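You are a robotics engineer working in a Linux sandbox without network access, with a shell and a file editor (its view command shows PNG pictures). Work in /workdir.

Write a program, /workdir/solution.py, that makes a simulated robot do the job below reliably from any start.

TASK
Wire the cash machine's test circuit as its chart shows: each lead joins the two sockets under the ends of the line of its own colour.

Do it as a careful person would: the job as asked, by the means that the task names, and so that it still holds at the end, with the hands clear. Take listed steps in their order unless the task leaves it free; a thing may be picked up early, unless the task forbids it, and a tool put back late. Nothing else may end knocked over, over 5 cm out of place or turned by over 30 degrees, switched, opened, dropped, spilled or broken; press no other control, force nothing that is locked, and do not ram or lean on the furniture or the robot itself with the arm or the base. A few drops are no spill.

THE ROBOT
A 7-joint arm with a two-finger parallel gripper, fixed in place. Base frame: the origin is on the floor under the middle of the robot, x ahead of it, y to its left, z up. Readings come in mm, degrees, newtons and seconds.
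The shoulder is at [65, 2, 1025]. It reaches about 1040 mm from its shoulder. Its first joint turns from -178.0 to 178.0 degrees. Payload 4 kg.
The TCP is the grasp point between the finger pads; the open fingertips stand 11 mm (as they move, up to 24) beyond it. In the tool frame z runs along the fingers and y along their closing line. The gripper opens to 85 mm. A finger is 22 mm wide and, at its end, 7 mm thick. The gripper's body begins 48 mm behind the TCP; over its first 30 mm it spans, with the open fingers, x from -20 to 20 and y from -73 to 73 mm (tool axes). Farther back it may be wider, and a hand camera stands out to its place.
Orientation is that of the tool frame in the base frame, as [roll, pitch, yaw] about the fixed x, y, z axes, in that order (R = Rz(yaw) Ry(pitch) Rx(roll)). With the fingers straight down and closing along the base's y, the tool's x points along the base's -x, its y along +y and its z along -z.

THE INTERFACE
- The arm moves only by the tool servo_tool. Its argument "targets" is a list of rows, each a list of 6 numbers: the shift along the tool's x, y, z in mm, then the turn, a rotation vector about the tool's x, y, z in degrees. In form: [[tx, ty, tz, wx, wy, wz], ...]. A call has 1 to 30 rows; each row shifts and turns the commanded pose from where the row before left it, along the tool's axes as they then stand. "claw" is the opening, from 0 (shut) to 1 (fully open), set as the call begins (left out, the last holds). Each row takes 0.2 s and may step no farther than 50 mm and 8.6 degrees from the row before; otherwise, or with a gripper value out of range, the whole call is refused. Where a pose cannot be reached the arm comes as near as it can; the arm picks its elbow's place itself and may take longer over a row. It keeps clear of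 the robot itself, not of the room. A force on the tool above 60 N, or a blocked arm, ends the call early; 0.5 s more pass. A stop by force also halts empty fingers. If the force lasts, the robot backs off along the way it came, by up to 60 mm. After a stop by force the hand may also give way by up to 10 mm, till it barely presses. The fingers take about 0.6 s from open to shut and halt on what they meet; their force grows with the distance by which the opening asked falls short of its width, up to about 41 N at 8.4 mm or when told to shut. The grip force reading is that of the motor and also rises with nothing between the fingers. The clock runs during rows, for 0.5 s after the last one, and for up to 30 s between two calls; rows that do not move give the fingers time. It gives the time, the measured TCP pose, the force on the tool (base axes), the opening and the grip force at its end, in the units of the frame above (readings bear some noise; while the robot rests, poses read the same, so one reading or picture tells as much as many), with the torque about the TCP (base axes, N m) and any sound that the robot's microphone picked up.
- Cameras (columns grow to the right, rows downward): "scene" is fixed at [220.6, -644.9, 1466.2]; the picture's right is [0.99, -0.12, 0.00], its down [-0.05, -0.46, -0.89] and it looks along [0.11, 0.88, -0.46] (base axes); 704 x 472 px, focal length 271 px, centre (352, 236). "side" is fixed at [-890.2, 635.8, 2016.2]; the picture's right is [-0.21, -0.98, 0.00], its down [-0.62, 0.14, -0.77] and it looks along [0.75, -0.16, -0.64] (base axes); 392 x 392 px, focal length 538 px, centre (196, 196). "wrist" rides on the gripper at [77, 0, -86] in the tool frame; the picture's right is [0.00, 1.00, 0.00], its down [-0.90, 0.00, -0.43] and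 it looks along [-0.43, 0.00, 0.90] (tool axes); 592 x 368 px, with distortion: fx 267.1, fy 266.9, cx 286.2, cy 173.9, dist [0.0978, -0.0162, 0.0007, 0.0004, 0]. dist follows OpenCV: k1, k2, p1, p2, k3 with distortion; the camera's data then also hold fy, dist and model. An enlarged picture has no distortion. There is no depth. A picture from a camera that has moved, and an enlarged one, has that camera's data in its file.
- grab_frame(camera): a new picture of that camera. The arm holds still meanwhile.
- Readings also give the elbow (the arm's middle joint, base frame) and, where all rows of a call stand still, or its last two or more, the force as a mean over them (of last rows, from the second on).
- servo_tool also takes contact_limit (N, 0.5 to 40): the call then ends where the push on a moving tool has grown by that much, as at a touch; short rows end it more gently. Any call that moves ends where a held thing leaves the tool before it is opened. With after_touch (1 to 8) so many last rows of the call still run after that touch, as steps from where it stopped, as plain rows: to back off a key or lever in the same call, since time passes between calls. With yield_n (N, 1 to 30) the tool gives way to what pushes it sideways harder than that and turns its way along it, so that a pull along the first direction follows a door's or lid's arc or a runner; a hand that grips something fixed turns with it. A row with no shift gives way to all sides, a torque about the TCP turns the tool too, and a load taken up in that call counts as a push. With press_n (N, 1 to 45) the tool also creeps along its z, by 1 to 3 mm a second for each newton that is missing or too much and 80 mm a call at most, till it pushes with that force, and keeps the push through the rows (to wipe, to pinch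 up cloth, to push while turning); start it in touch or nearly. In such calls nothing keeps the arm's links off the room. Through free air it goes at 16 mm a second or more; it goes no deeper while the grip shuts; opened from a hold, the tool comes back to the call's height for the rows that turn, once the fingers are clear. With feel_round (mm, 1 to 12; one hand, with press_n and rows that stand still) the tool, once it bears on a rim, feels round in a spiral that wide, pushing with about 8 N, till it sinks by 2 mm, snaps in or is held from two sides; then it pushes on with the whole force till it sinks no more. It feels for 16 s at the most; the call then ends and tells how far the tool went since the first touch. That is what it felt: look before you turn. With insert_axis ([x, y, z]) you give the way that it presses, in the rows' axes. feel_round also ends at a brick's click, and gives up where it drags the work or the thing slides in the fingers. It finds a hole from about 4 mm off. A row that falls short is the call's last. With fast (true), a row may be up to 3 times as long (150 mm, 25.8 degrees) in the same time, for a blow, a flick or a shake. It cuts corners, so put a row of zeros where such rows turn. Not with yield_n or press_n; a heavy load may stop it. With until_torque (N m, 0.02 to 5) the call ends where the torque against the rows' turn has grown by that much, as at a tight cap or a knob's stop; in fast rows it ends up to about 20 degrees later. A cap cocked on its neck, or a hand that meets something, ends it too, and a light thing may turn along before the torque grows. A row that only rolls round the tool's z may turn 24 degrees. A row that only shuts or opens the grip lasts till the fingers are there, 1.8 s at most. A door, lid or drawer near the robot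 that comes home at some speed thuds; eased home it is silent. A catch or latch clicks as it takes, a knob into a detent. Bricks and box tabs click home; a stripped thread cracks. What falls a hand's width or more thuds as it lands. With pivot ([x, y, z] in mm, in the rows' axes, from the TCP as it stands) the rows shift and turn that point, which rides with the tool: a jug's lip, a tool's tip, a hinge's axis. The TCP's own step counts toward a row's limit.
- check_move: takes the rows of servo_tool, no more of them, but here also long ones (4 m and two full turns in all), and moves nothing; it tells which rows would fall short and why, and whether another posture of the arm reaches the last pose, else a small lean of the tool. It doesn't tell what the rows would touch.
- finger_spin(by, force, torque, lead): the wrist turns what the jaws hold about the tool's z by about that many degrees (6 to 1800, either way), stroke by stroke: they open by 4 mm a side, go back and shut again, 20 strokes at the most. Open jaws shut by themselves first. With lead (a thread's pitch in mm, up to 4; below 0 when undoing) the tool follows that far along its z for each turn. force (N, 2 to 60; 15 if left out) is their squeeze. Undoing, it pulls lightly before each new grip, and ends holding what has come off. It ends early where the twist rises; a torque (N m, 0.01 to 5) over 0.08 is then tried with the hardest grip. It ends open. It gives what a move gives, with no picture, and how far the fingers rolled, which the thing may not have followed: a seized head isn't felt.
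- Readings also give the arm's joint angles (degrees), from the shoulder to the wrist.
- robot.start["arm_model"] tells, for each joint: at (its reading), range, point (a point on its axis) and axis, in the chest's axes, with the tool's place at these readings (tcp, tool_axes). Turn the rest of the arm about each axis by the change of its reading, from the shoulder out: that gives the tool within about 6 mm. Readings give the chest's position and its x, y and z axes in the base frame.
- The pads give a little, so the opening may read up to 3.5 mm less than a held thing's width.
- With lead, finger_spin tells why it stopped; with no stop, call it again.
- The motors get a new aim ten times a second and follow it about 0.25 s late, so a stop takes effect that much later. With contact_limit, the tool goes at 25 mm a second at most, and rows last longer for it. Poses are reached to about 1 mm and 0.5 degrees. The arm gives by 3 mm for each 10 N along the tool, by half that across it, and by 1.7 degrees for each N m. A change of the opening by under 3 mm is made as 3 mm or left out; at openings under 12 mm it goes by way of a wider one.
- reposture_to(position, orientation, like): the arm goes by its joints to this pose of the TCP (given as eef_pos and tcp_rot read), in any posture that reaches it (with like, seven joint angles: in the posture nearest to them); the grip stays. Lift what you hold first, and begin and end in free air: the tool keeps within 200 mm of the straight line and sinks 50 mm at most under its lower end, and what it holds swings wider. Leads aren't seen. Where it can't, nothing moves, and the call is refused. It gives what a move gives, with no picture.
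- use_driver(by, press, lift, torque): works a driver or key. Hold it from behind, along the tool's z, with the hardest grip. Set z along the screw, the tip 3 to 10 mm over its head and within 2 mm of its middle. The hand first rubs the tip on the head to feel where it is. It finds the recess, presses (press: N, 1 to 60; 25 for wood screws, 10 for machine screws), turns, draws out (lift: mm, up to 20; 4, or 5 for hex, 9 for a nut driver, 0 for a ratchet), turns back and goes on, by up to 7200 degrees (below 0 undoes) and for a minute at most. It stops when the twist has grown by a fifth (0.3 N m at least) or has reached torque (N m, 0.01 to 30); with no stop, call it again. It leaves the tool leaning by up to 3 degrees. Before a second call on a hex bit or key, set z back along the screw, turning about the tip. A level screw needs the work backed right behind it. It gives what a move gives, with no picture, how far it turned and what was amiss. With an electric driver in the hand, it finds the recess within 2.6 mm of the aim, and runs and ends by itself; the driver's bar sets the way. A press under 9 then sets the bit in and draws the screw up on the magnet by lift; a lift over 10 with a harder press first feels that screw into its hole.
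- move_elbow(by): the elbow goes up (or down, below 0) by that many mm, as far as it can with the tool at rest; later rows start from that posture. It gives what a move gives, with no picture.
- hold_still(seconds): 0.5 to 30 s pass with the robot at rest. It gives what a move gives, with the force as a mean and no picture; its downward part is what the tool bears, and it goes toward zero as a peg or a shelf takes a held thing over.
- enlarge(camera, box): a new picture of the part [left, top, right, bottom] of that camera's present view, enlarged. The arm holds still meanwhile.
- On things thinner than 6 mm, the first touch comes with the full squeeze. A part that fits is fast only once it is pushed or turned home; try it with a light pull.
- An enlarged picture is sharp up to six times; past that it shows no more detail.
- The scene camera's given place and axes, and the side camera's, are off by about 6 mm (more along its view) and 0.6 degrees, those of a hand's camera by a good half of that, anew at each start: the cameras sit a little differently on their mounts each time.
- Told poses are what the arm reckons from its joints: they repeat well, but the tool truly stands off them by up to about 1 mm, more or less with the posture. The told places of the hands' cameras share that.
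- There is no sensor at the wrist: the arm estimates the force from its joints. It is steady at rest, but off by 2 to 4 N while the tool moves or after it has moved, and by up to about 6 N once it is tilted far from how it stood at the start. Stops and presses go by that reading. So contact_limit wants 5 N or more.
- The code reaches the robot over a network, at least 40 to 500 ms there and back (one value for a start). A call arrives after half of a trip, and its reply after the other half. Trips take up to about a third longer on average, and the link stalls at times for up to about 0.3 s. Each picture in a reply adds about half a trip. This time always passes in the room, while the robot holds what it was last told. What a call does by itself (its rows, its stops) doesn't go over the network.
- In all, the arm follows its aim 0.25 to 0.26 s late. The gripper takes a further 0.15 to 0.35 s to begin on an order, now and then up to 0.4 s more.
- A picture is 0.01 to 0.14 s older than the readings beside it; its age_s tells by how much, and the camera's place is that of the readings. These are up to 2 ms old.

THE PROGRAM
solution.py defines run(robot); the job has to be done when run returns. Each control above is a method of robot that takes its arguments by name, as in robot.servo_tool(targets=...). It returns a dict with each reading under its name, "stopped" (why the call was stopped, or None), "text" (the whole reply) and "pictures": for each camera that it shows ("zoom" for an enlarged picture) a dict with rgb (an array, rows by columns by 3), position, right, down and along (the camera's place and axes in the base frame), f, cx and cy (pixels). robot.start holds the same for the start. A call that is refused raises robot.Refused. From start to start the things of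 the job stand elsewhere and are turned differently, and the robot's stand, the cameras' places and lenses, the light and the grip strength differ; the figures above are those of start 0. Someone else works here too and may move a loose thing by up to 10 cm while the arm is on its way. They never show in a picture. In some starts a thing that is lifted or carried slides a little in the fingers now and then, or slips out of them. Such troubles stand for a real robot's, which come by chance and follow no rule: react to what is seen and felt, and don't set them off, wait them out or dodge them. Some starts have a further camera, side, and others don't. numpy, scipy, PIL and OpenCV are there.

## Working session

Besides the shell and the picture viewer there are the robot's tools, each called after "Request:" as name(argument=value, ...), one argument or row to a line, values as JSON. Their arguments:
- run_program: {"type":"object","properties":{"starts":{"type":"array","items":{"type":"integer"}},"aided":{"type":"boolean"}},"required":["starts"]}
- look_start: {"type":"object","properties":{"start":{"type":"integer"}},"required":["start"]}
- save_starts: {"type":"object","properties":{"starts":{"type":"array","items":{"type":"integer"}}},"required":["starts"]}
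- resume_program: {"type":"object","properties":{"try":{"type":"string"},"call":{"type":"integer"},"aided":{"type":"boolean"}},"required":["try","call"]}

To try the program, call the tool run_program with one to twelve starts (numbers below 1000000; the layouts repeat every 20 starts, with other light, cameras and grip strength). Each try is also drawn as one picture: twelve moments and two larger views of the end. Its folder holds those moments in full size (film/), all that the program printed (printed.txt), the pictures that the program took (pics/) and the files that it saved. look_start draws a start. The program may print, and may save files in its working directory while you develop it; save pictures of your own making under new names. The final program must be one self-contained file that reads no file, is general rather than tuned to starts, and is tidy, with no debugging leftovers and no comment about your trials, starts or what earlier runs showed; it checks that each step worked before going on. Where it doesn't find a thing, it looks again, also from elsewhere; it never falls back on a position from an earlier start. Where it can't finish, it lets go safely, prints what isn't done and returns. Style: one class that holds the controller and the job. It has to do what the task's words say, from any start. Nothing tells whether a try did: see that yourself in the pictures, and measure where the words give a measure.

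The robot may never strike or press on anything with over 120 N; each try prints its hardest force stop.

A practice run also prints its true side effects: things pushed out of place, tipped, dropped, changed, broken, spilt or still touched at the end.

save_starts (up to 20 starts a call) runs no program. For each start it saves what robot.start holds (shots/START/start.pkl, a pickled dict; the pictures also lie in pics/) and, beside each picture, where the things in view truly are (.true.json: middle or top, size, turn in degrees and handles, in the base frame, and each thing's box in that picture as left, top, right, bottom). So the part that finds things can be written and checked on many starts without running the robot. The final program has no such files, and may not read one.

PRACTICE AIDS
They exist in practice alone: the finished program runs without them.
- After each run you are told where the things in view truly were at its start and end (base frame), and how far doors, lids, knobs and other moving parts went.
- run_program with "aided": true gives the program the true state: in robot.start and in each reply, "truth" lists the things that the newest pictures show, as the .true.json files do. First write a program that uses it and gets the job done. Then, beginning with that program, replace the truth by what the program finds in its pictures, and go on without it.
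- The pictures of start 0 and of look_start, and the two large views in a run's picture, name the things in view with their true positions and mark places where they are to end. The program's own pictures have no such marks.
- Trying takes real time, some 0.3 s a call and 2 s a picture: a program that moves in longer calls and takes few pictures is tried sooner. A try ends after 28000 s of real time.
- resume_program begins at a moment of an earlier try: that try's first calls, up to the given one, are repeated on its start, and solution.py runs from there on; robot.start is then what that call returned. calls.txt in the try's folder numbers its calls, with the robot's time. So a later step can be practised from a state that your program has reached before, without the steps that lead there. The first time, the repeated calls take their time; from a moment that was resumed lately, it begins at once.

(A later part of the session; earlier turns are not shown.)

View /workdir/runs/002_start11/pics/000_scene.png

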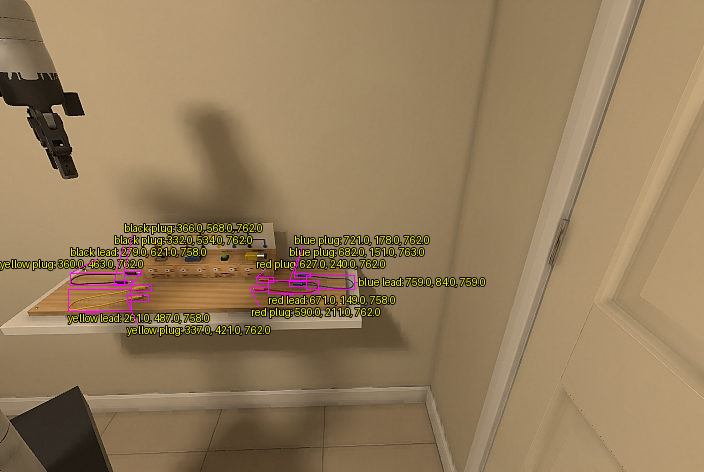

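```bash
cd /workdir && cat > solution.py <<'EOF'
import numpy as np, pickle, time
from scipy.spatial.transform import Rotation as Rot

def frame(yaw, lean=0.0):
    # tool down, tool -x toward heading yaw; lean>0 points fingers toward heading
    n=np.array([np.cos(yaw),np.sin(yaw),0]); up=np.array([0,0,1.])
    z=-up*np.cos(lean)+n*np.sin(lean); x=-n*np.cos(lean)-up*np.sin(lean)
    return np.column_stack([x,np.cross(z,x),z])

class J:
    def __init__(s,r):
        s.r=r; s.last=r.start; s.log=[]
        s.p=np.array(r.start['eef_pos']); s.R=Rot.from_euler('xyz',r.start['tcp_rot'],degrees=True).as_matrix()
    def go(s,p,R,**k):
        p=np.array(p,float)
        rv=Rot.from_matrix(s.R.T@R).as_rotvec()
        n=int(max(1,np.ceil(np.linalg.norm(p-s.p)/35),np.ceil(np.degrees(np.linalg.norm(rv))/7)))
        rows=[];Rc=s.R
        for i in range(n):
            rows.append(list(Rc.T@(p-s.p)/n)+list(np.degrees(rv/n))); Rc=Rc@Rot.from_rotvec(rv/n).as_matrix()
        t=time.time()
        o=s.r.servo_tool(targets=[[float(v) for v in x] for x in rows],**k)
        print('go',p.round(1),'wall',round(time.time()-t,2)); print(o['text']); print([k for k in o], list(o.get('pictures',{})))
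        s.p,s.R=p,R
        return o
    def pic(s,name,cam='wrist',box=None):
        t=time.time()
        o=s.r.grab_frame(camera=cam) if box is None else s.r.enlarge(camera=cam,box=box)
        print('pic',name,round(time.time()-t,2),o['text'],{c:{a:(b if a!='rgb' else b.shape) for a,b in p.items()} for c,p in o['pictures'].items()})
        s.log.append((name,o))
def run(robot):
    j=J(robot)
    yaw=np.radians(42); n=np.array([np.cos(yaw),np.sin(yaw),0]); u=np.array([n[1],-n[0],0])
    c=np.array([470,340,790.])
    j.pic('scene','scene',[335,215,445,295])
    j.go(c-n*150+[0,0,260],frame(yaw,0.0)); j.pic('a')
    j.go(c-n*120+[0,0,150],frame(yaw,0.2)); j.pic('b')
    j.pic('bz',box=[146,90,446,280])
    j.go(c-n*110+[0,0,70],frame(yaw,0.5)); j.pic('c')
    j.pic('cz',box=[196,110,396,240])
    j.go(c-n*70+[0,0,40],frame(yaw,0.5)); j.pic('d')
    j.go(c-n*70+u*80+[0,0,40],frame(yaw,0.5)); j.pic('e')
    j.go(c-n*70-u*80+[0,0,40],frame(yaw,0.5)); j.pic('f')
    j.go(c-n*70-u*80+[0,0,100],frame(yaw,0.0))
    j.go([330,450,860],frame(yaw+np.pi/2*0,0.0)); j.pic('g')
    j.go([320,440,810],frame(yaw-np.pi/2,0.0)); j.pic('h')
    j.pic('hz',box=[196,110,396,300])
    pickle.dump(j.log,open('log.pkl','wb'))
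EOF
```

```text
(no output)
```

Request:
run_program(
  starts=[0],
)

```text
start 0: the program ran to its end; ended at 18 s after 21 calls; force stops 0; side effects: none; picture: runs/003_start0/film.png
truly, at the start (base frame, mm): red lead middle [611.0, 125.0, 758.0]; red plug middle [514.0, 155.0, 762.0], turned 59.0 degrees; red plug middle [539.0, 196.0, 762.0], turned 59.0 degrees; yellow lead middle [257.0, 506.0, 762.0]; yellow plug middle [312.0, 434.0, 762.0], turned 37.0 degrees; yellow plug middle [351.0, 463.0, 762.0], turned 37.0 degrees; black lead middle [206.0, 566.0, 758.0]; black plug middle [214.0, 465.0, 762.0], turned 18.0 degrees; black plug middle [260.0, 479.0, 762.0], turned 18.0 degrees; blue lead middle [702.0, 93.0, 759.0]; blue plug middle [631.0, 164.0, 763.0], turned 31.0 degrees; blue plug middle [673.0, 193.0, 762.0], turned 26.0 degrees
truly, at the end (base frame, mm): red lead middle [611.0, 125.0, 758.0]; red plug middle [514.0, 155.0, 762.0], turned 59.0 degrees; yellow lead middle [257.0, 506.0, 762.0]; yellow plug middle [312.0, 434.0, 762.0], turned 37.0 degrees; yellow plug middle [351.0, 463.0, 762.0], turned 37.0 degrees; black lead middle [206.0, 566.0, 758.0]; black plug middle [214.0, 465.0, 762.0], turned 18.0 degrees; black plug middle [260.0, 479.0, 762.0], turned 18.0 degrees; blue lead middle [702.0, 93.0, 759.0]
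, -17.1, 1237.0]
out of reach, approached as far as the arm can: row 1 (row 1: joint 1 at its end (1 is at the shoulder); short by 27.0 mm and 0.0 degrees)
joints allow a turn about the tool's z of: [280.0, -70.0]
chest position: [-0.1, 0.0, 1025.0]
chest axes: [[1.0, 0.0, 0.0], [0.0, 1.0, 0.0], [0.0, 0.0, 1.0]]
['stopped', 'text', 'time_s', 'eef_pos', 'tcp_rot', 'force', 'moment', 'gripper_width', 'grip_force', 'joint angles', 'elbow', 'out of reach, approached as far as the arm can', "joints allow a turn about the tool's z of", 'chest position', 'chest axes', 'pictures'] []
pic g 0.61 taken {'wrist': {'position': array([313.5, 264.1, 914.7]), 'right': array([-0.6622,  0.7493,  0.003 ]), 'down': array([0.5499, 0.4832, 0.6813]), 'along': array([ 0.5091,  0.4528, -0.732 ]), 'f': 267.1, 'cx': 286.2, 'cy': 173.9, 'fy': 266.9, 'dist': array([ 0.0978, -0.0162,  0.0007,  0.0004,  0.    ]), 'model': 'radial', 'age_s': 0.039, 'rgb': (368, 592, 3)}}
go [320. 440. 810.] wall 0.58
time_s: 17.1
eef_pos: [389.9, 326.3, 832.4]
tcp_rot: [167.7, 13.0, 179.5]
force: [-0.3, 0.8, 0.5]
moment: [-0.09, -0.08, 0.04]
gripper_width: 85.1
grip_force: 0.3
joint angles: [175.3, -65.3, 94.2, 120.8, 88.1, 68.7, 62.8]
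elbow: [439.1, -18.9, 1206.0]
out of reach, approached as far as the arm can: row 7 (row 7: joint 1 at its end (1 is at the shoulder); short by 4.0 mm and 6.0 degrees)
joints allow a turn about the tool's z of: [240.0, -110.0]
chest position: [-0.1, 0.0, 1025.0]
chest axes: [[1.0, 0.0, 0.0], [0.0, 1.0, 0.0], [0.0, 0.0, 1.0]]
['stopped', 'text', 'time_s', 'eef_pos', 'tcp_rot', 'force', 'moment', 'gripper_width', 'grip_force', 'joint angles', 'elbow', 'out of reach, approached as far as the arm can', "joints allow a turn about the tool's z of", 'chest position', 'chest axes', 'pictures'] []
pic h 0.54 taken {'wrist': {'position': array([295.4, 309.7, 897.2]), 'right': array([-0.0406,  0.9776,  0.2065]), 'down': array([ 0.7837, -0.0971,  0.6136]), 'along': array([ 0.6199,  0.1867, -0.7621]), 'f': 267.1, 'cx': 286.2, 'cy': 173.9, 'fy': 266.9, 'dist': array([ 0.0978, -0.0162,  0.0007,  0.0004,  0.    ]), 'model': 'radial', 'age_s': 0.017, 'rgb': (368, 592, 3)}}
pic hz 0.57 1.99 times; it has an f, cx and cy of its own {'zoom': {'position': array([295.3, 309.7, 897.2]), 'right': array([-0.041 ,  0.9776,  0.2065]), 'down': array([ 0.7838, -0.0966,  0.6135]), 'along': array([ 0.6198,  0.187 , -0.7622]), 'f': 532.3, 'cx': 277.2, 'cy': 126.7, 'age_s': 0.022, 'rgb': (373, 592, 3)}}
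```

```bash
cd /workdir && ls runs/003_start0 runs/003_start0/pics && cat runs/003_start0/calls.txt | cut -c1-200 && grep -E "^go|eef_pos:|tcp_rot:|joint angles:|^out of|^force|^time" runs/003_start0/printed.txt | cut -c1-200
```

```text
runs/003_start0:
calls.txt
film
film.png
log.pkl
pics
printed.txt
solution.py

runs/003_start0/pics:
000_scene.json
000_scene.png
000_side.json
000_side.png
000_wrist.json
000_wrist.png
001_zoom.json
001_zoom.png
003_wrist.json
003_wrist.png
005_wrist.json
005_wrist.png
006_zoom.json
006_zoom.png
009_wrist.json
009_wrist.png
010_zoom.json
010_zoom.png
012_wrist.json
012_wrist.png
014_wrist.json
014_wrist.png
017_wrist.json
017_wrist.png
020_wrist.json
020_wrist.png
022_wrist.json
022_wrist.png
023_zoom.json
023_zoom.png
1 0.1 s enlarge
2 2.4 s servo_tool
3 2.5 s grab_frame
4 4.1 s servo_tool
5 4.3 s grab_frame
6 4.5 s enlarge
7 6.6 s servo_tool
8 6.7 s grab_frame
9 7.0 s enlarge
10 8.1 s servo_tool
11 8.3 s grab_frame
12 9.7 s servo_tool
13 9.8 s grab_frame
14 12.4 s servo_tool
15 12.5 s grab_frame
16 13.9 s servo_tool
17 14.8 s servo_tool
18 14.9 s grab_frame
19 17.1 s servo_tool
20 17.3 s grab_frame
21 17.5 s enlarge
go [ 358.5  239.6 1050. ] wall 0.56
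time_s: 2.4
eef_pos: [357.9, 240.5, 1049.9]
tcp_rot: [-179.9, 0.1, -138.0]
force: [-2.1, 1.1, 0.4]
joint angles: [160.8, -32.9, 90.2, 95.5, 33.1, 85.2, 148.3]
go [380.8 259.7 940. ] wall 0.42
time_s: 4.1
eef_pos: [380.2, 259.8, 940.0]
tcp_rot: [179.9, 11.2, -137.8]
force: [-1.9, 0.4, 1.5]
joint angles: [161.2, -36.3, 97.4, 114.7, 48.2, 57.5, 137.4]
go [388.3 266.4 860. ] wall 0.49
time_s: 6.6
eef_pos: [388.1, 266.7, 860.2]
tcp_rot: [179.9, 28.5, -138.2]
force: [-1.8, 2.0, -0.9]
joint angles: [171.5, -31.4, 123.4, 136.9, 105.2, 24.1, 84.7]
go [418.  293.2 830. ] wall 0.29
time_s: 8.1
eef_pos: [418.1, 293.1, 829.5]
tcp_rot: [179.8, 28.4, -138.3]
force: [0.2, 0.3, -1.6]
joint angles: [173.5, -44.2, 120.4, 131.5, 108.0, 34.7, 86.1]
go [471.5 233.7 830. ] wall 0.33
time_s: 9.7
eef_pos: [472.1, 233.6, 830.4]
tcp_rot: [179.8, 28.5, -138.2]
force: [-1.8, 1.7, -0.1]
joint angles: [161.9, -42.9, 124.1, 128.6, 104.8, 24.8, 101.8]
go [364.4 352.6 830. ] wall 0.75
time_s: 12.4
eef_pos: [385.9, 328.9, 829.8]
tcp_rot: [179.8, 28.5, -138.3]
force: [-0.7, 3.4, -0.6]
joint angles: [175.4, -67.3, 94.3, 131.7, 105.4, 70.3, 88.0]
out of reach, approached as far as the arm can: row 5 (row 5: joint 1 at its end (1 is at the shoulder); short by 32.0 mm and 0.0 degrees)
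go [364.4 352.6 890. ] wall 0.36
time_s: 13.9
eef_pos: [387.2, 328.0, 854.8]
tcp_rot: [179.8, 17.4, -138.1]
force: [-1.6, 1.3, 0.0]
joint angles: [175.2, -60.7, 94.0, 119.3, 82.9, 67.1, 106.2]
out of reach, approached as far as the arm can: row 3 (row 3: joint 1 at its end (1 is at the shoulder); short by 12.0 mm and 6.0 degrees)
go [330. 450. 860.] wall 0.23
time_s: 14.8
eef_pos: [388.1, 328.9, 855.6]
tcp_rot: [179.8, 17.4, -138.6]
force: [-1.9, 0.9, -0.1]
joint angles: [175.4, -60.6, 94.0, 119.0, 82.8, 67.2, 105.9]
out of reach, approached as far as the arm can: row 1 (row 1: joint 1 at its end (1 is at the shoulder); short by 27.0 mm and 0.0 degrees)
go [320. 440. 810.] wall 0.58
time_s: 17.1
eef_pos: [389.9, 326.3, 832.4]
tcp_rot: [167.7, 13.0, 179.5]
force: [-0.3, 0.8, 0.5]
joint angles: [175.3, -65.3, 94.2, 120.8, 88.1, 68.7, 62.8]
out of reach, approached as far as the arm can: row 7 (row 7: joint 1 at its end (1 is at the shoulder); short by 4.0 mm and 6.0 degrees)
```

View /workdir/runs/003_start0/film.png

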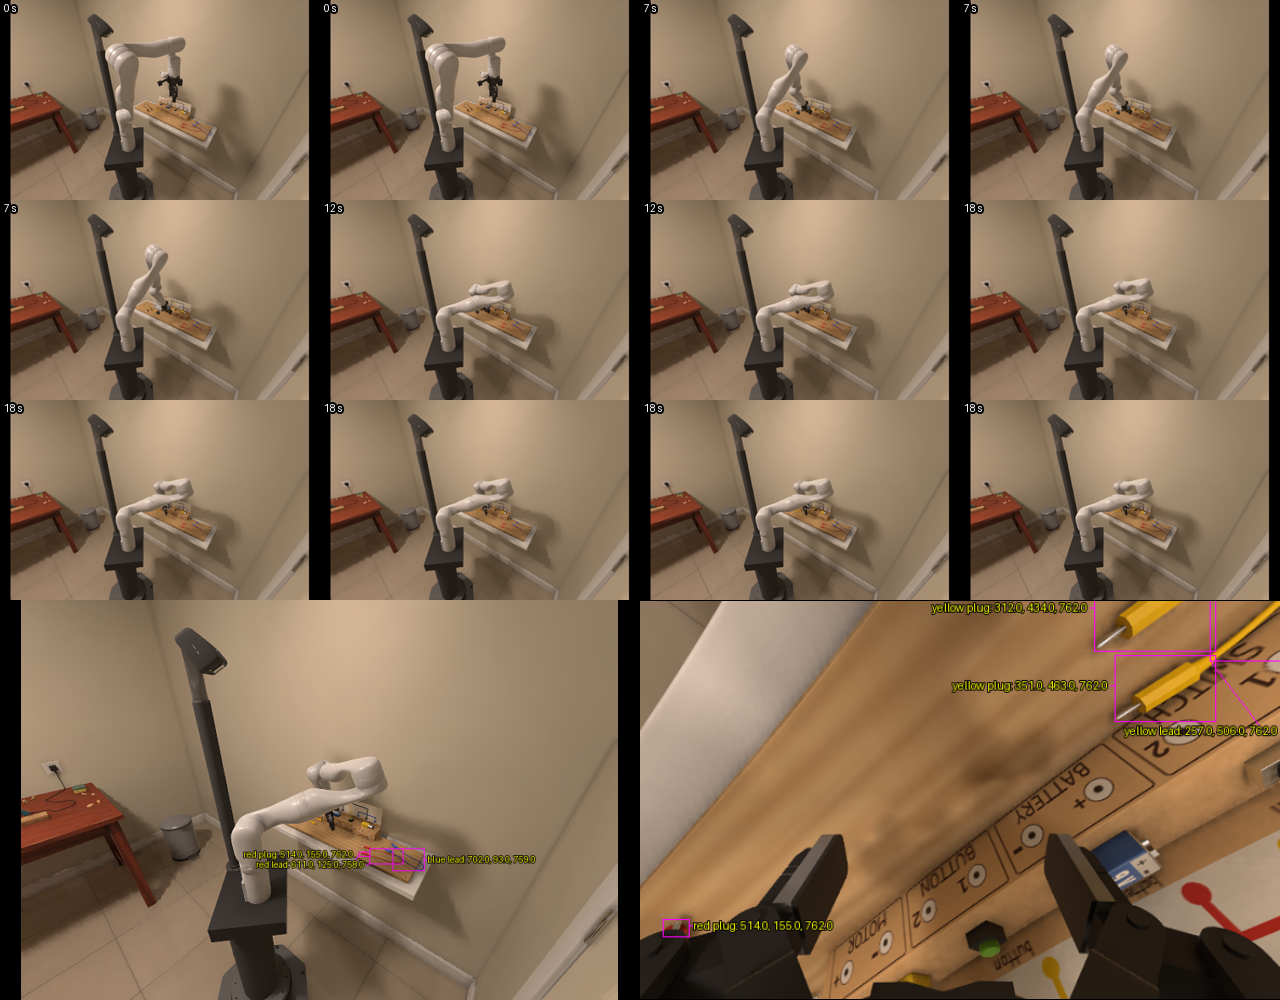

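```bash
cd /workdir && python3 -c "
import cv2,numpy as np,glob
fs=sorted(glob.glob('runs/003_start0/pics/0*.png'))[3:]
ims=[]
for f in fs:
    a=cv2.imread(f); print(f,a.shape)
    if 'wrist' in f or '001' not in f: a=a[::-1,::-1]
    b=np.zeros((400,600,3),np.uint8); a=cv2.resize(a,(592,int(a.shape[0]*592/a.shape[1])))[:400]; b[:a.shape[0],:592]=a; cv2.putText(b,f[-13:],(5,20),0,.6,(0,255,0),2); ims.append(b)
while len(ims)%3: ims.append(ims[0]*0)
cv2.imwrite('w/m.png',np.vstack([np.hstack(ims[i:i+3]) for i in range(0,len(ims),3)]))
"
```

```text
runs/003_start0/pics/001_zoom.png (472, 704, 3)
runs/003_start0/pics/003_wrist.png (368, 592, 3)
runs/003_start0/pics/005_wrist.png (368, 592, 3)
runs/003_start0/pics/006_zoom.png (373, 592, 3)
runs/003_start0/pics/009_wrist.png (368, 592, 3)
runs/003_start0/pics/010_zoom.png (373, 592, 3)
runs/003_start0/pics/012_wrist.png (368, 592, 3)
runs/003_start0/pics/014_wrist.png (368, 592, 3)
runs/003_start0/pics/017_wrist.png (368, 592, 3)
runs/003_start0/pics/020_wrist.png (368, 592, 3)
runs/003_start0/pics/022_wrist.png (368, 592, 3)
runs/003_start0/pics/023_zoom.png (373, 592, 3)
```

View /workdir/w/m.png

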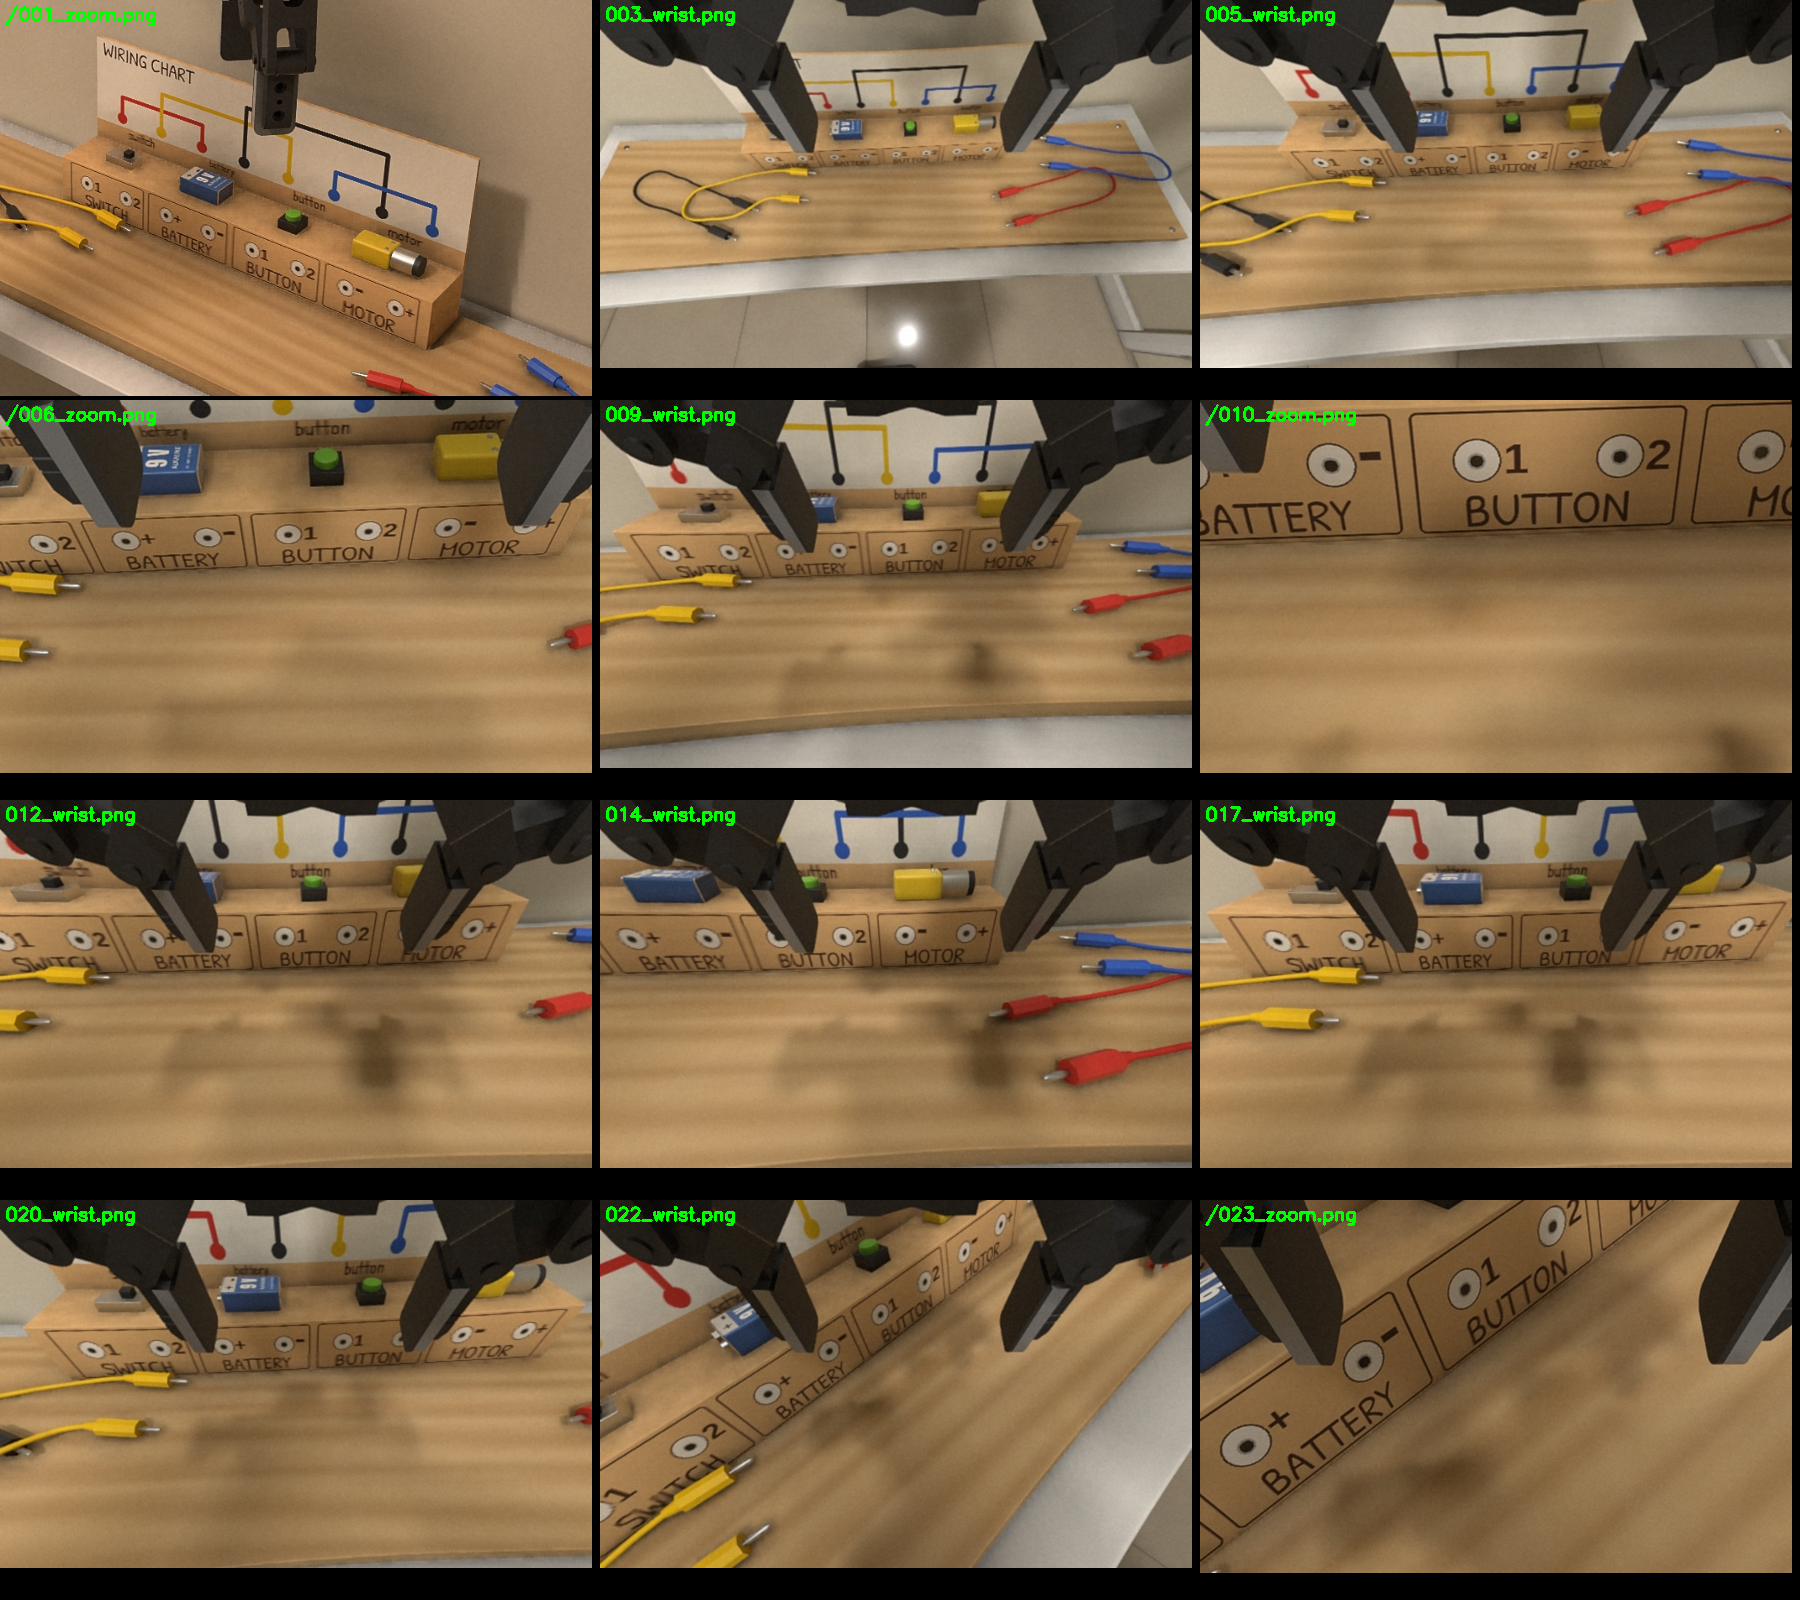

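```bash
cd /workdir && cat > w/lib.py <<'EOF'
import numpy as np, cv2, json, pickle
def load(f):
    d=json.load(open(f.replace('.png','.json'))); d={k:(np.array(v) if isinstance(v,list) else v) for k,v in d.items()}
    d['rgb']=cv2.imread(f)[:,:,::-1].copy(); return d
def axes(p): return np.array([p['right'],p['down'],p['along']])
def proj(p,X):
    X=np.asarray(X,float); q=(X-p['position'])@axes(p).T
    x=q[...,0]/q[...,2]; y=q[...,1]/q[...,2]
    if 'dist' in p:
        k1,k2,p1,p2,k3=p['dist']; r2=x*x+y*y; s=1+k1*r2+k2*r2*r2+k3*r2**3
        x,y=x*s+2*p1*x*y+p2*(r2+2*x*x), y*s+p1*(r2+2*y*y)+2*p2*x*y
    return np.stack([p['cx']+p['f']*x,p['cy']+p.get('fy',p['f'])*y],-1)
def ray(p,uv):
    uv=np.asarray(uv,float).reshape(-1,1,2)
    K=np.array([[p['f'],0,p['cx']],[0,p.get('fy',p['f']),p['cy']],[0,0,1]])
    q=cv2.undistortPoints(uv,K,np.array(p.get('dist',np.zeros(5)),float)).reshape(-1,2)
    d=np.c_[q,np.ones(len(q))]@axes(p); return d/np.linalg.norm(d,axis=1,keepdims=True)
def tri(obs):
    A=np.zeros((3,3));b=np.zeros(3)
    for p,uv in obs:
        d=ray(p,uv)[0]; M=np.eye(3)-np.outer(d,d); A+=M; b+=M@p['position']
    X=np.linalg.solve(A,b); return X,[np.round(proj(p,X)-uv,1) for p,uv in obs]
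def ortho(p,o,a,b,ra,rb,s):
    A,B=np.meshgrid(np.arange(ra[0],ra[1],1/s),np.arange(rb[0],rb[1],1/s*np.sign(rb[1]-rb[0])))
    uv=proj(p,o+A[...,None]*a+B[...,None]*b).astype(np.float32)
    return cv2.remap(p['rgb'],uv[...,0],uv[...,1],cv2.INTER_LINEAR)
EOF
cat > w/a1.py <<'EOF'
from lib import *
P={n:load(f'../runs/003_start0/pics/{n}.png') for n in ['005_wrist','006_zoom','009_wrist','010_zoom','012_wrist','014_wrist','017_wrist','020_wrist','022_wrist','023_zoom','001_zoom','003_wrist']}
def fl(n,x,y,ox,oy):
    h,w=P[n]['rgb'].shape[:2]; return (P[n],np.array([w-1-(x-ox),h-1-(y-oy)],float))
def refine(o):
    p,uv=o; g=p['rgb'].astype(float).sum(2); x,y=uv.astype(int); r=3 if p['f']<300 else 6
    w=g[y-r:y+r+1,x-r:x+r+1]; j,i=np.unravel_index(cv2.GaussianBlur(w,(0,0),1).argmin(),w.shape); x+=i-r;y+=j-r
    w=g[y-r:y+r+1,x-r:x+r+1]; w=np.clip((w.min()+np.percentile(w,90))/2-w,0,None); yy,xx=np.mgrid[-r:r+1,-r:r+1]; w*=(xx**2+yy**2<=r*r)
    return p,np.array([x+(w*xx).sum()/w.sum(),y+(w*yy).sum()/w.sum()])
S={1:[fl('009_wrist',670,552,600,400),fl('017_wrist',1278,941,1200,800),fl('020_wrist',92,1350,0,1200)],
3:[fl('012_wrist',153,939,0,800),fl('014_wrist',632,939,600,800),fl('020_wrist',223,1346,0,1200),fl('022_wrist',767,1394,600,1200),fl('006_zoom',126,540,0,400)],
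5:[fl('009_wrist',890,549,600,400),fl('012_wrist',284,936,0,800),fl('017_wrist',1549,936,1200,800),fl('020_wrist',342,1340,0,1200),fl('010_zoom',1476,460,1200,400),fl('022_wrist',880,1313,600,1200)],
8:[fl('012_wrist',472,929,0,800),fl('014_wrist',967,933,600,800),fl('017_wrist',1742,928,1200,800),fl('020_wrist',524,1331,0,1200)]}
X={}
for k,o in S.items():
    X[k],r=tri([refine(a) for a in o]); print(k,X[k].round(2),r)
u=X[8]-X[1]; print(np.linalg.norm(u)/7,u); u[2]=0;u/=np.linalg.norm(u); n=np.array([-u[1],u[0],0]); c=(X[1]+X[8])/2; print(c,np.degrees(np.arctan2(n[1],n[0])))
def loc(X): return np.round([(X-c)@u,(X-c)@n,X[2]],1)
for k in X: print(k,loc(X[k]))
for nm,o in {'dot4':[fl('009_wrist',838,478,600,400),fl('012_wrist',221,850,0,800),fl('017_wrist',1481,849,1200,800),fl('020_wrist',279,1250,0,1200),fl('005_wrist',1446,92,1200,0)],
 'dot6':[fl('009_wrist',934,477,600,400),fl('012_wrist',340,848,0,800),fl('014_wrist',842,850,600,800),fl('017_wrist',1600,847,1200,800),fl('020_wrist',398,1245,0,1200)],
 'btn':[fl('009_wrist',912,502,600,400),fl('012_wrist',313,879,0,800),fl('017_wrist',1577,879,1200,800),fl('020_wrist',372,1282,0,1200)],
 'cornerTL':[fl('009_wrist',612,529,600,400),fl('017_wrist',1208,912,1200,800),fl('020_wrist',24,1324,0,1200)],
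 }.items():
    x,r=tri(o); print(nm,loc(x),r)
z=np.array([0,0,1.]); c0=c.copy(); c0[2]=0
a=ortho(P['003_wrist'],c0+z*756,u,n,(-480,480),(120,-220),2)
b=ortho(P['001_zoom'],c0,u,z,(-240,240),(830,740),4)
d=ortho(P['001_zoom'],c0+n*46,u,z,(-240,240),(920,790),4)
cv2.imwrite('m.png',np.vstack([a,b,d])[:,:,::-1])
EOF
cd w && python3 a1.py
```

```text
1 [332.93 493.33 783.59] [array([0.6, 0.2]), array([ 0.2, -0.2]), array([-0.8,  0.2])]
3 [400.8  428.79 781.8 ] [array([-0.1, -1.4]), array([1.1, 0.1]), array([-0.1, -0.4]), array([0.6, 1.1]), array([-0.3,  1. ])]
5 [467.34 359.89 783.92] [array([ 0.5, -0.2]), array([ 0.4, -0.2]), array([ 0.1, -0.3]), array([-0.,  0.]), array([-1.2, -1.5]), array([0.3, 1.7])]
8 [570.31 259.11 783.83] [array([-0.6, -0.4]), array([0.3, 0.6]), array([ 0.4, -0.5]), array([0. , 0.3])]
47.63956742772372 [ 2.37380436e+02 -2.34216489e+02  2.35407990e-01]
[451.62311624 376.22078522 783.71212995] 45.384391998905
1 [-166.7    0.   783.6]
3 [-73.1   1.7 781.8]
5 [ 2.270e+01 -6.000e-01  7.839e+02]
8 [166.7   0.  783.8]
dot4 [-24.5  54.3 833.3] [array([ 0.5, -0.2]), array([1.1, 1. ]), array([-0.6, -1. ]), array([0.1, 0.1]), array([-0.7,  0.2])]
dot6 [ 71.2  57.1 832.7] [array([-0.3, -0. ]), array([-0.3, -0.6]), array([0.5, 0.9]), array([ 0. , -0.5]), array([0.3, 0.4])]
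btn [ 46.8  27.5 817.6] [array([-0.3, -0.6]), array([-0.1,  0.2]), array([0.5, 0.9]), array([-0.1, -0.3])]
cornerTL [-202.3    7.5  801.3] [array([-0.9, -0.7]), array([0.8, 0.8]), array([0.5, 0.1])]
```

View /workdir/w/m.png

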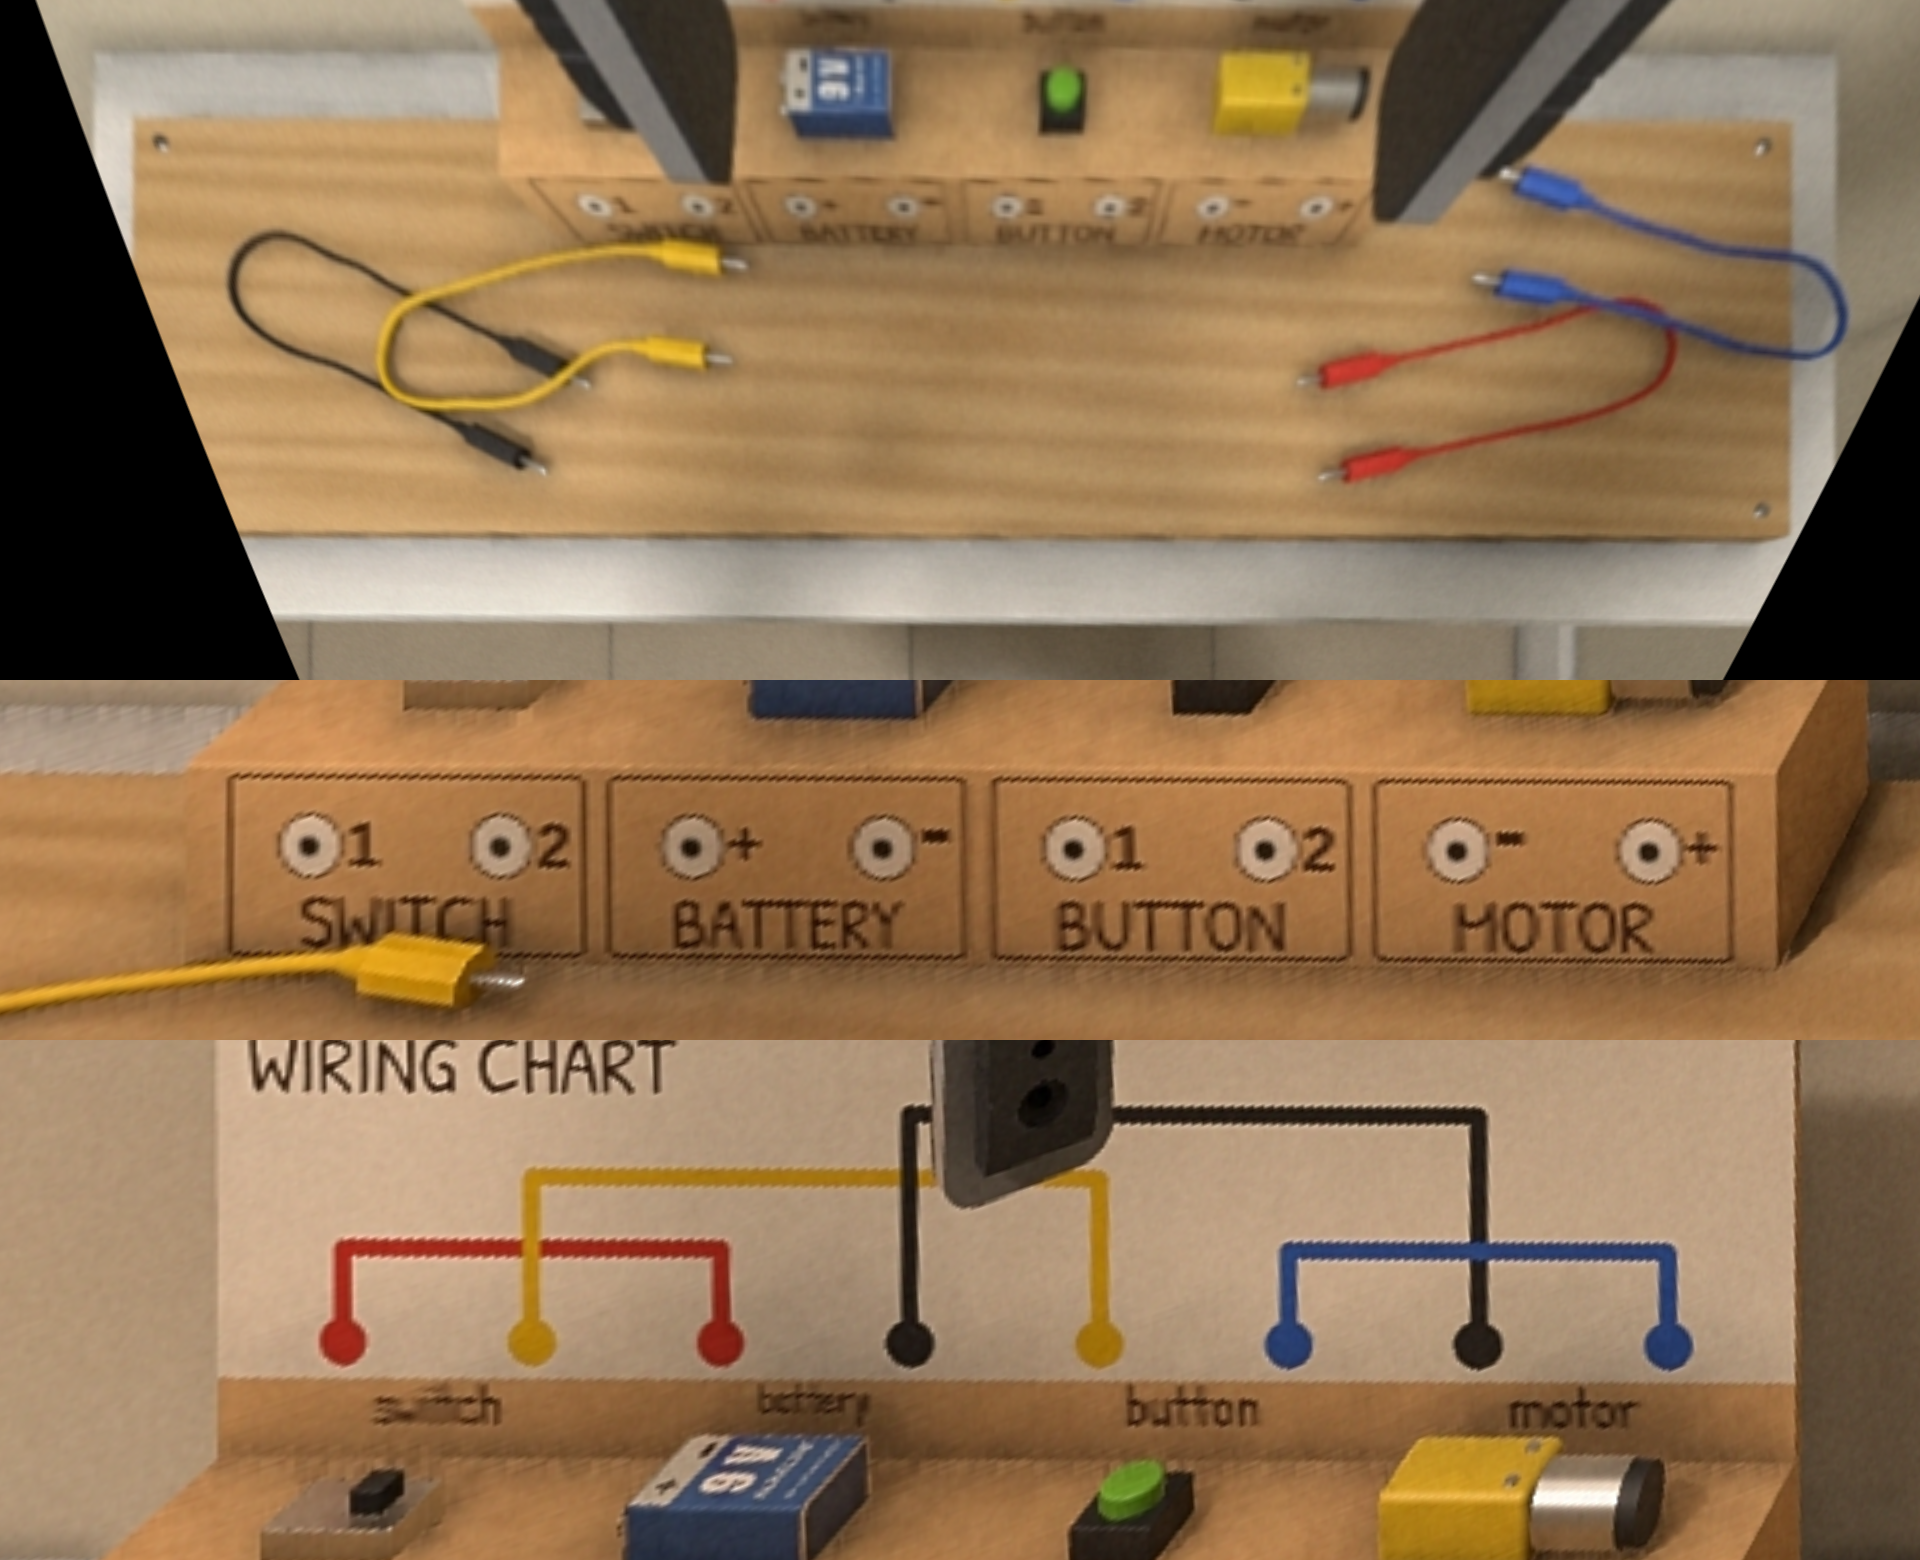

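```bash
cd /workdir/w && cat > kin.py <<'EOF'
import numpy as np, pickle
from scipy.spatial.transform import Rotation as Rot
from scipy.optimize import least_squares
class Arm:
    def __init__(s,start):
        m=start['arm_model']; s.at=np.array(m['at']); s.axis=np.array(m['axis']); s.pt=np.array(m['point']); s.tcp=np.array(m['tcp']); s.T=np.array(m['tool_axes']).T
        s.C=np.array(start['chest axes']).T; s.c=np.array(start['chest position']); s.rng=np.array(m['range'])
    def fk(s,q):
        R=np.eye(3);t=np.zeros(3);pts=[]
        for a,p,d in zip(s.axis,s.pt,np.radians(q-s.at)):
            pts.append(R@p+t)
            Q=Rot.from_rotvec(a/np.linalg.norm(a)*d).as_matrix(); t=t+R@(p-Q@p); R=R@Q
        return s.C@(R@s.tcp+t)+s.c, s.C@R@s.T, np.array(pts)@s.C.T+s.c
    def ik(s,p,R,q0,w):
        def f(q):
            a,B,_=s.fk(q); return np.r_[a-p,np.degrees(Rot.from_matrix(B@R.T).as_rotvec())*5,w*(q-q0)]
        r=least_squares(f,np.clip(q0,s.rng[:,0]+1,s.rng[:,1]-1),bounds=(s.rng[:,0],s.rng[:,1])); return r.x,np.linalg.norm(r.fun[:6])
def frame(yaw, lean=0.0):
    n=np.array([np.cos(yaw),np.sin(yaw),0]); up=np.array([0,0,1.])
    z=-up*np.cos(lean)+n*np.sin(lean); x=-n*np.cos(lean)-up*np.sin(lean)
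    return np.column_stack([x,np.cross(z,x),z])
if __name__=='__main__':
    for i in range(20):
        print(i,pickle.load(open(f'../shots/{i}/start.pkl','rb'))['joint angles'])
    st=pickle.load(open('../shots/0/start.pkl','rb')); A=Arm(st)
    print(A.fk(np.array([160.8, -32.9, 90.2, 95.5, 33.1, 85.2, 148.3]))[:2]); print(A.fk(np.zeros(7)))
    yaw=np.radians(45.4); n=np.array([np.cos(yaw),np.sin(yaw),0]); u=np.array([n[1],-n[0],0]); c=np.array([451.6,376.2,0])
    for j5 in (150,-150):
      for (a,b,z,h) in [(0,-150,1050,0),(-168,-15,806,0),(168,-15,806,0),(-250,-120,780,-110),(300,-20,780,90),(220,-140,780,110),(0,-160,780,0)]:
        p=c+a*u+b*n+[0,0,z]
        q,e=A.ik(p,frame(yaw+np.radians(h)),np.array([40,20,0,100,j5,-70,0.]),np.array([0,0,0.001,0,.05,0,0])); print((a,b,z,h),q.round(0),round(e,2),A.fk(q)[2][3].round())
EOF
python3 kin.py
```

```text
0 [109.6, -29.1, 69.6, 91.4, 27.5, 98.6, 141.7]
1 [40.5, 13.7, -1.5, 74.5, 0.4, 91.8, 138.0]
2 [48.7, 2.9, -0.9, 83.5, 0.1, 93.8, 130.4]
3 [62.7, 16.8, -2.5, 82.8, 0.7, 80.4, 114.8]
4 [39.4, 2.3, -3.3, 90.3, 0.1, 87.4, 137.3]
5 [69.8, 4.9, 2.0, 80.2, -0.2, 94.9, 112.2]
6 [51.2, 15.2, 0.4, 85.4, -0.1, 79.3, 129.3]
7 [102.8, -34.0, 65.2, 87.0, 32.0, 106.1, 147.8]
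8 [112.4, -26.1, 70.8, 86.9, 25.0, 101.1, 141.6]
9 [-131.8, -36.4, -76.9, 89.7, -35.7, 97.9, -127.8]
10 [80.6, 6.5, -0.2, 82.2, 0.0, 91.2, 99.2]
11 [48.6, 3.0, -0.9, 81.2, 0.0, 95.8, 130.5]
12 [80.1, 6.7, -0.7, 89.3, 0.1, 84.0, 99.1]
13 [111.4, -26.5, 70.4, 86.7, 25.6, 101.8, 142.6]
14 [58.5, 3.9, 0.0, 80.6, 0.0, 95.5, 121.5]
15 [68.9, 5.1, 0.0, 90.0, -0.1, 84.8, 110.8]
16 [41.1, 13.7, -1.2, 79.0, 0.2, 87.3, 137.8]
17 [68.2, 5.0, -0.8, 88.3, 0.1, 86.7, 111.0]
18 [8.8, 21.7, -28.9, 65.3, 10.3, 95.5, 145.0]
19 [47.2, 2.8, -2.1, 87.9, 0.1, 89.3, 130.6]
(array([ 357.90106272,  240.43560986, 1049.84712614]), array([[-7.43918779e-01, -6.68269438e-01,  1.45854179e-03],
       [-6.68268578e-01,  7.43920523e-01,  9.72824143e-04],
       [-1.73424632e-03, -2.50895330e-04, -9.99998873e-01]]))
(array([5.98090500e+01, 1.38815744e+00, 2.06956646e+03]), array([[-1.00000052e+00, -5.81898639e-06, -2.58298352e-05],
       [ 5.90521206e-06, -1.00000092e+00,  1.41210728e-04],
       [-2.67306709e-05,  1.41110645e-04,  1.00000040e+00]]), array([[ 5.99000000e+01, -1.20000000e-02,  8.96600000e+02],
       [ 5.98819309e+01, -5.42029684e+00,  1.02500000e+03],
       [ 5.99133891e+01, -1.17976752e+01,  1.23539586e+03],
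       [ 5.98531753e+01, -5.41049920e+00,  1.44570112e+03],
       [ 5.97492744e+01,  9.63622130e-01,  1.65416552e+03],
       [ 5.97523819e+01,  1.14041181e+00,  1.76006651e+03],
       [ 5.97985458e+01,  1.39591978e+00,  1.92756643e+03]]))
(0, -150, 1050, 0) [ 99.  30.  88.  94. 150. -86.  36.] 0.0 [  38.  214. 1387.]
(-168, -15, 806, 0) [ 80.  50.  33.  83. 150. -56.   6.] 0.0 [ 124.  317. 1295.]
(168, -15, 806, 0) [ 44.  51.  33.  81. 150. -57.  41.] 0.0 [ 300.  223. 1289.]
(-250, -120, 780, -110) [  93.   45.   29.   99.  150.  -44. -113.] 0.0 [  51.  301. 1319.]
(300, -20, 780, 90) [ 29.  58.  31.  68. 150. -61. 140.] 0.0 [ 378.  167. 1244.]
(220, -140, 780, 110) [ 34.  44.  29. 103. 150. -41. 167.] 0.0 [ 307.  157. 1327.]
(0, -160, 780, 0) [ 61.  37.  25. 119. 150. -31.  31.] 0.0 [ 187.  219. 1361.]
(0, -150, 1050, 0) [  -6.   30.  -78.   91. -150.  -84.  -29.] 0.0 [ 265.  -33. 1391.]
(-168, -15, 806, 0) [  44.   51.  -32.   82. -150.  -56.  -38.] 0.0 [ 298.  223. 1291.]
(168, -15, 806, 0) [   9.   52.  -32.   80. -150.  -57.   -2.] 0.0 [ 387.   48. 1285.]
(-250, -120, 780, -110) [  57.   47.  -28.   97. -150.  -43. -164.] 0.0 [ 231.  252. 1315.]
(300, -20, 780, 90) [   1.   60.  -30.   67. -150.  -61.  103.] 0.0 [ 422.   -2. 1240.]
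(220, -140, 780, 110) [  -3.   45.  -28.  101. -150.  -41.  114.] 0.0 [ 355.  -20. 1324.]
(0, -160, 780, 0) [  26.   38.  -24.  118. -150.  -31.  -26.] 0.0 [ 294.  106. 1359.]
```

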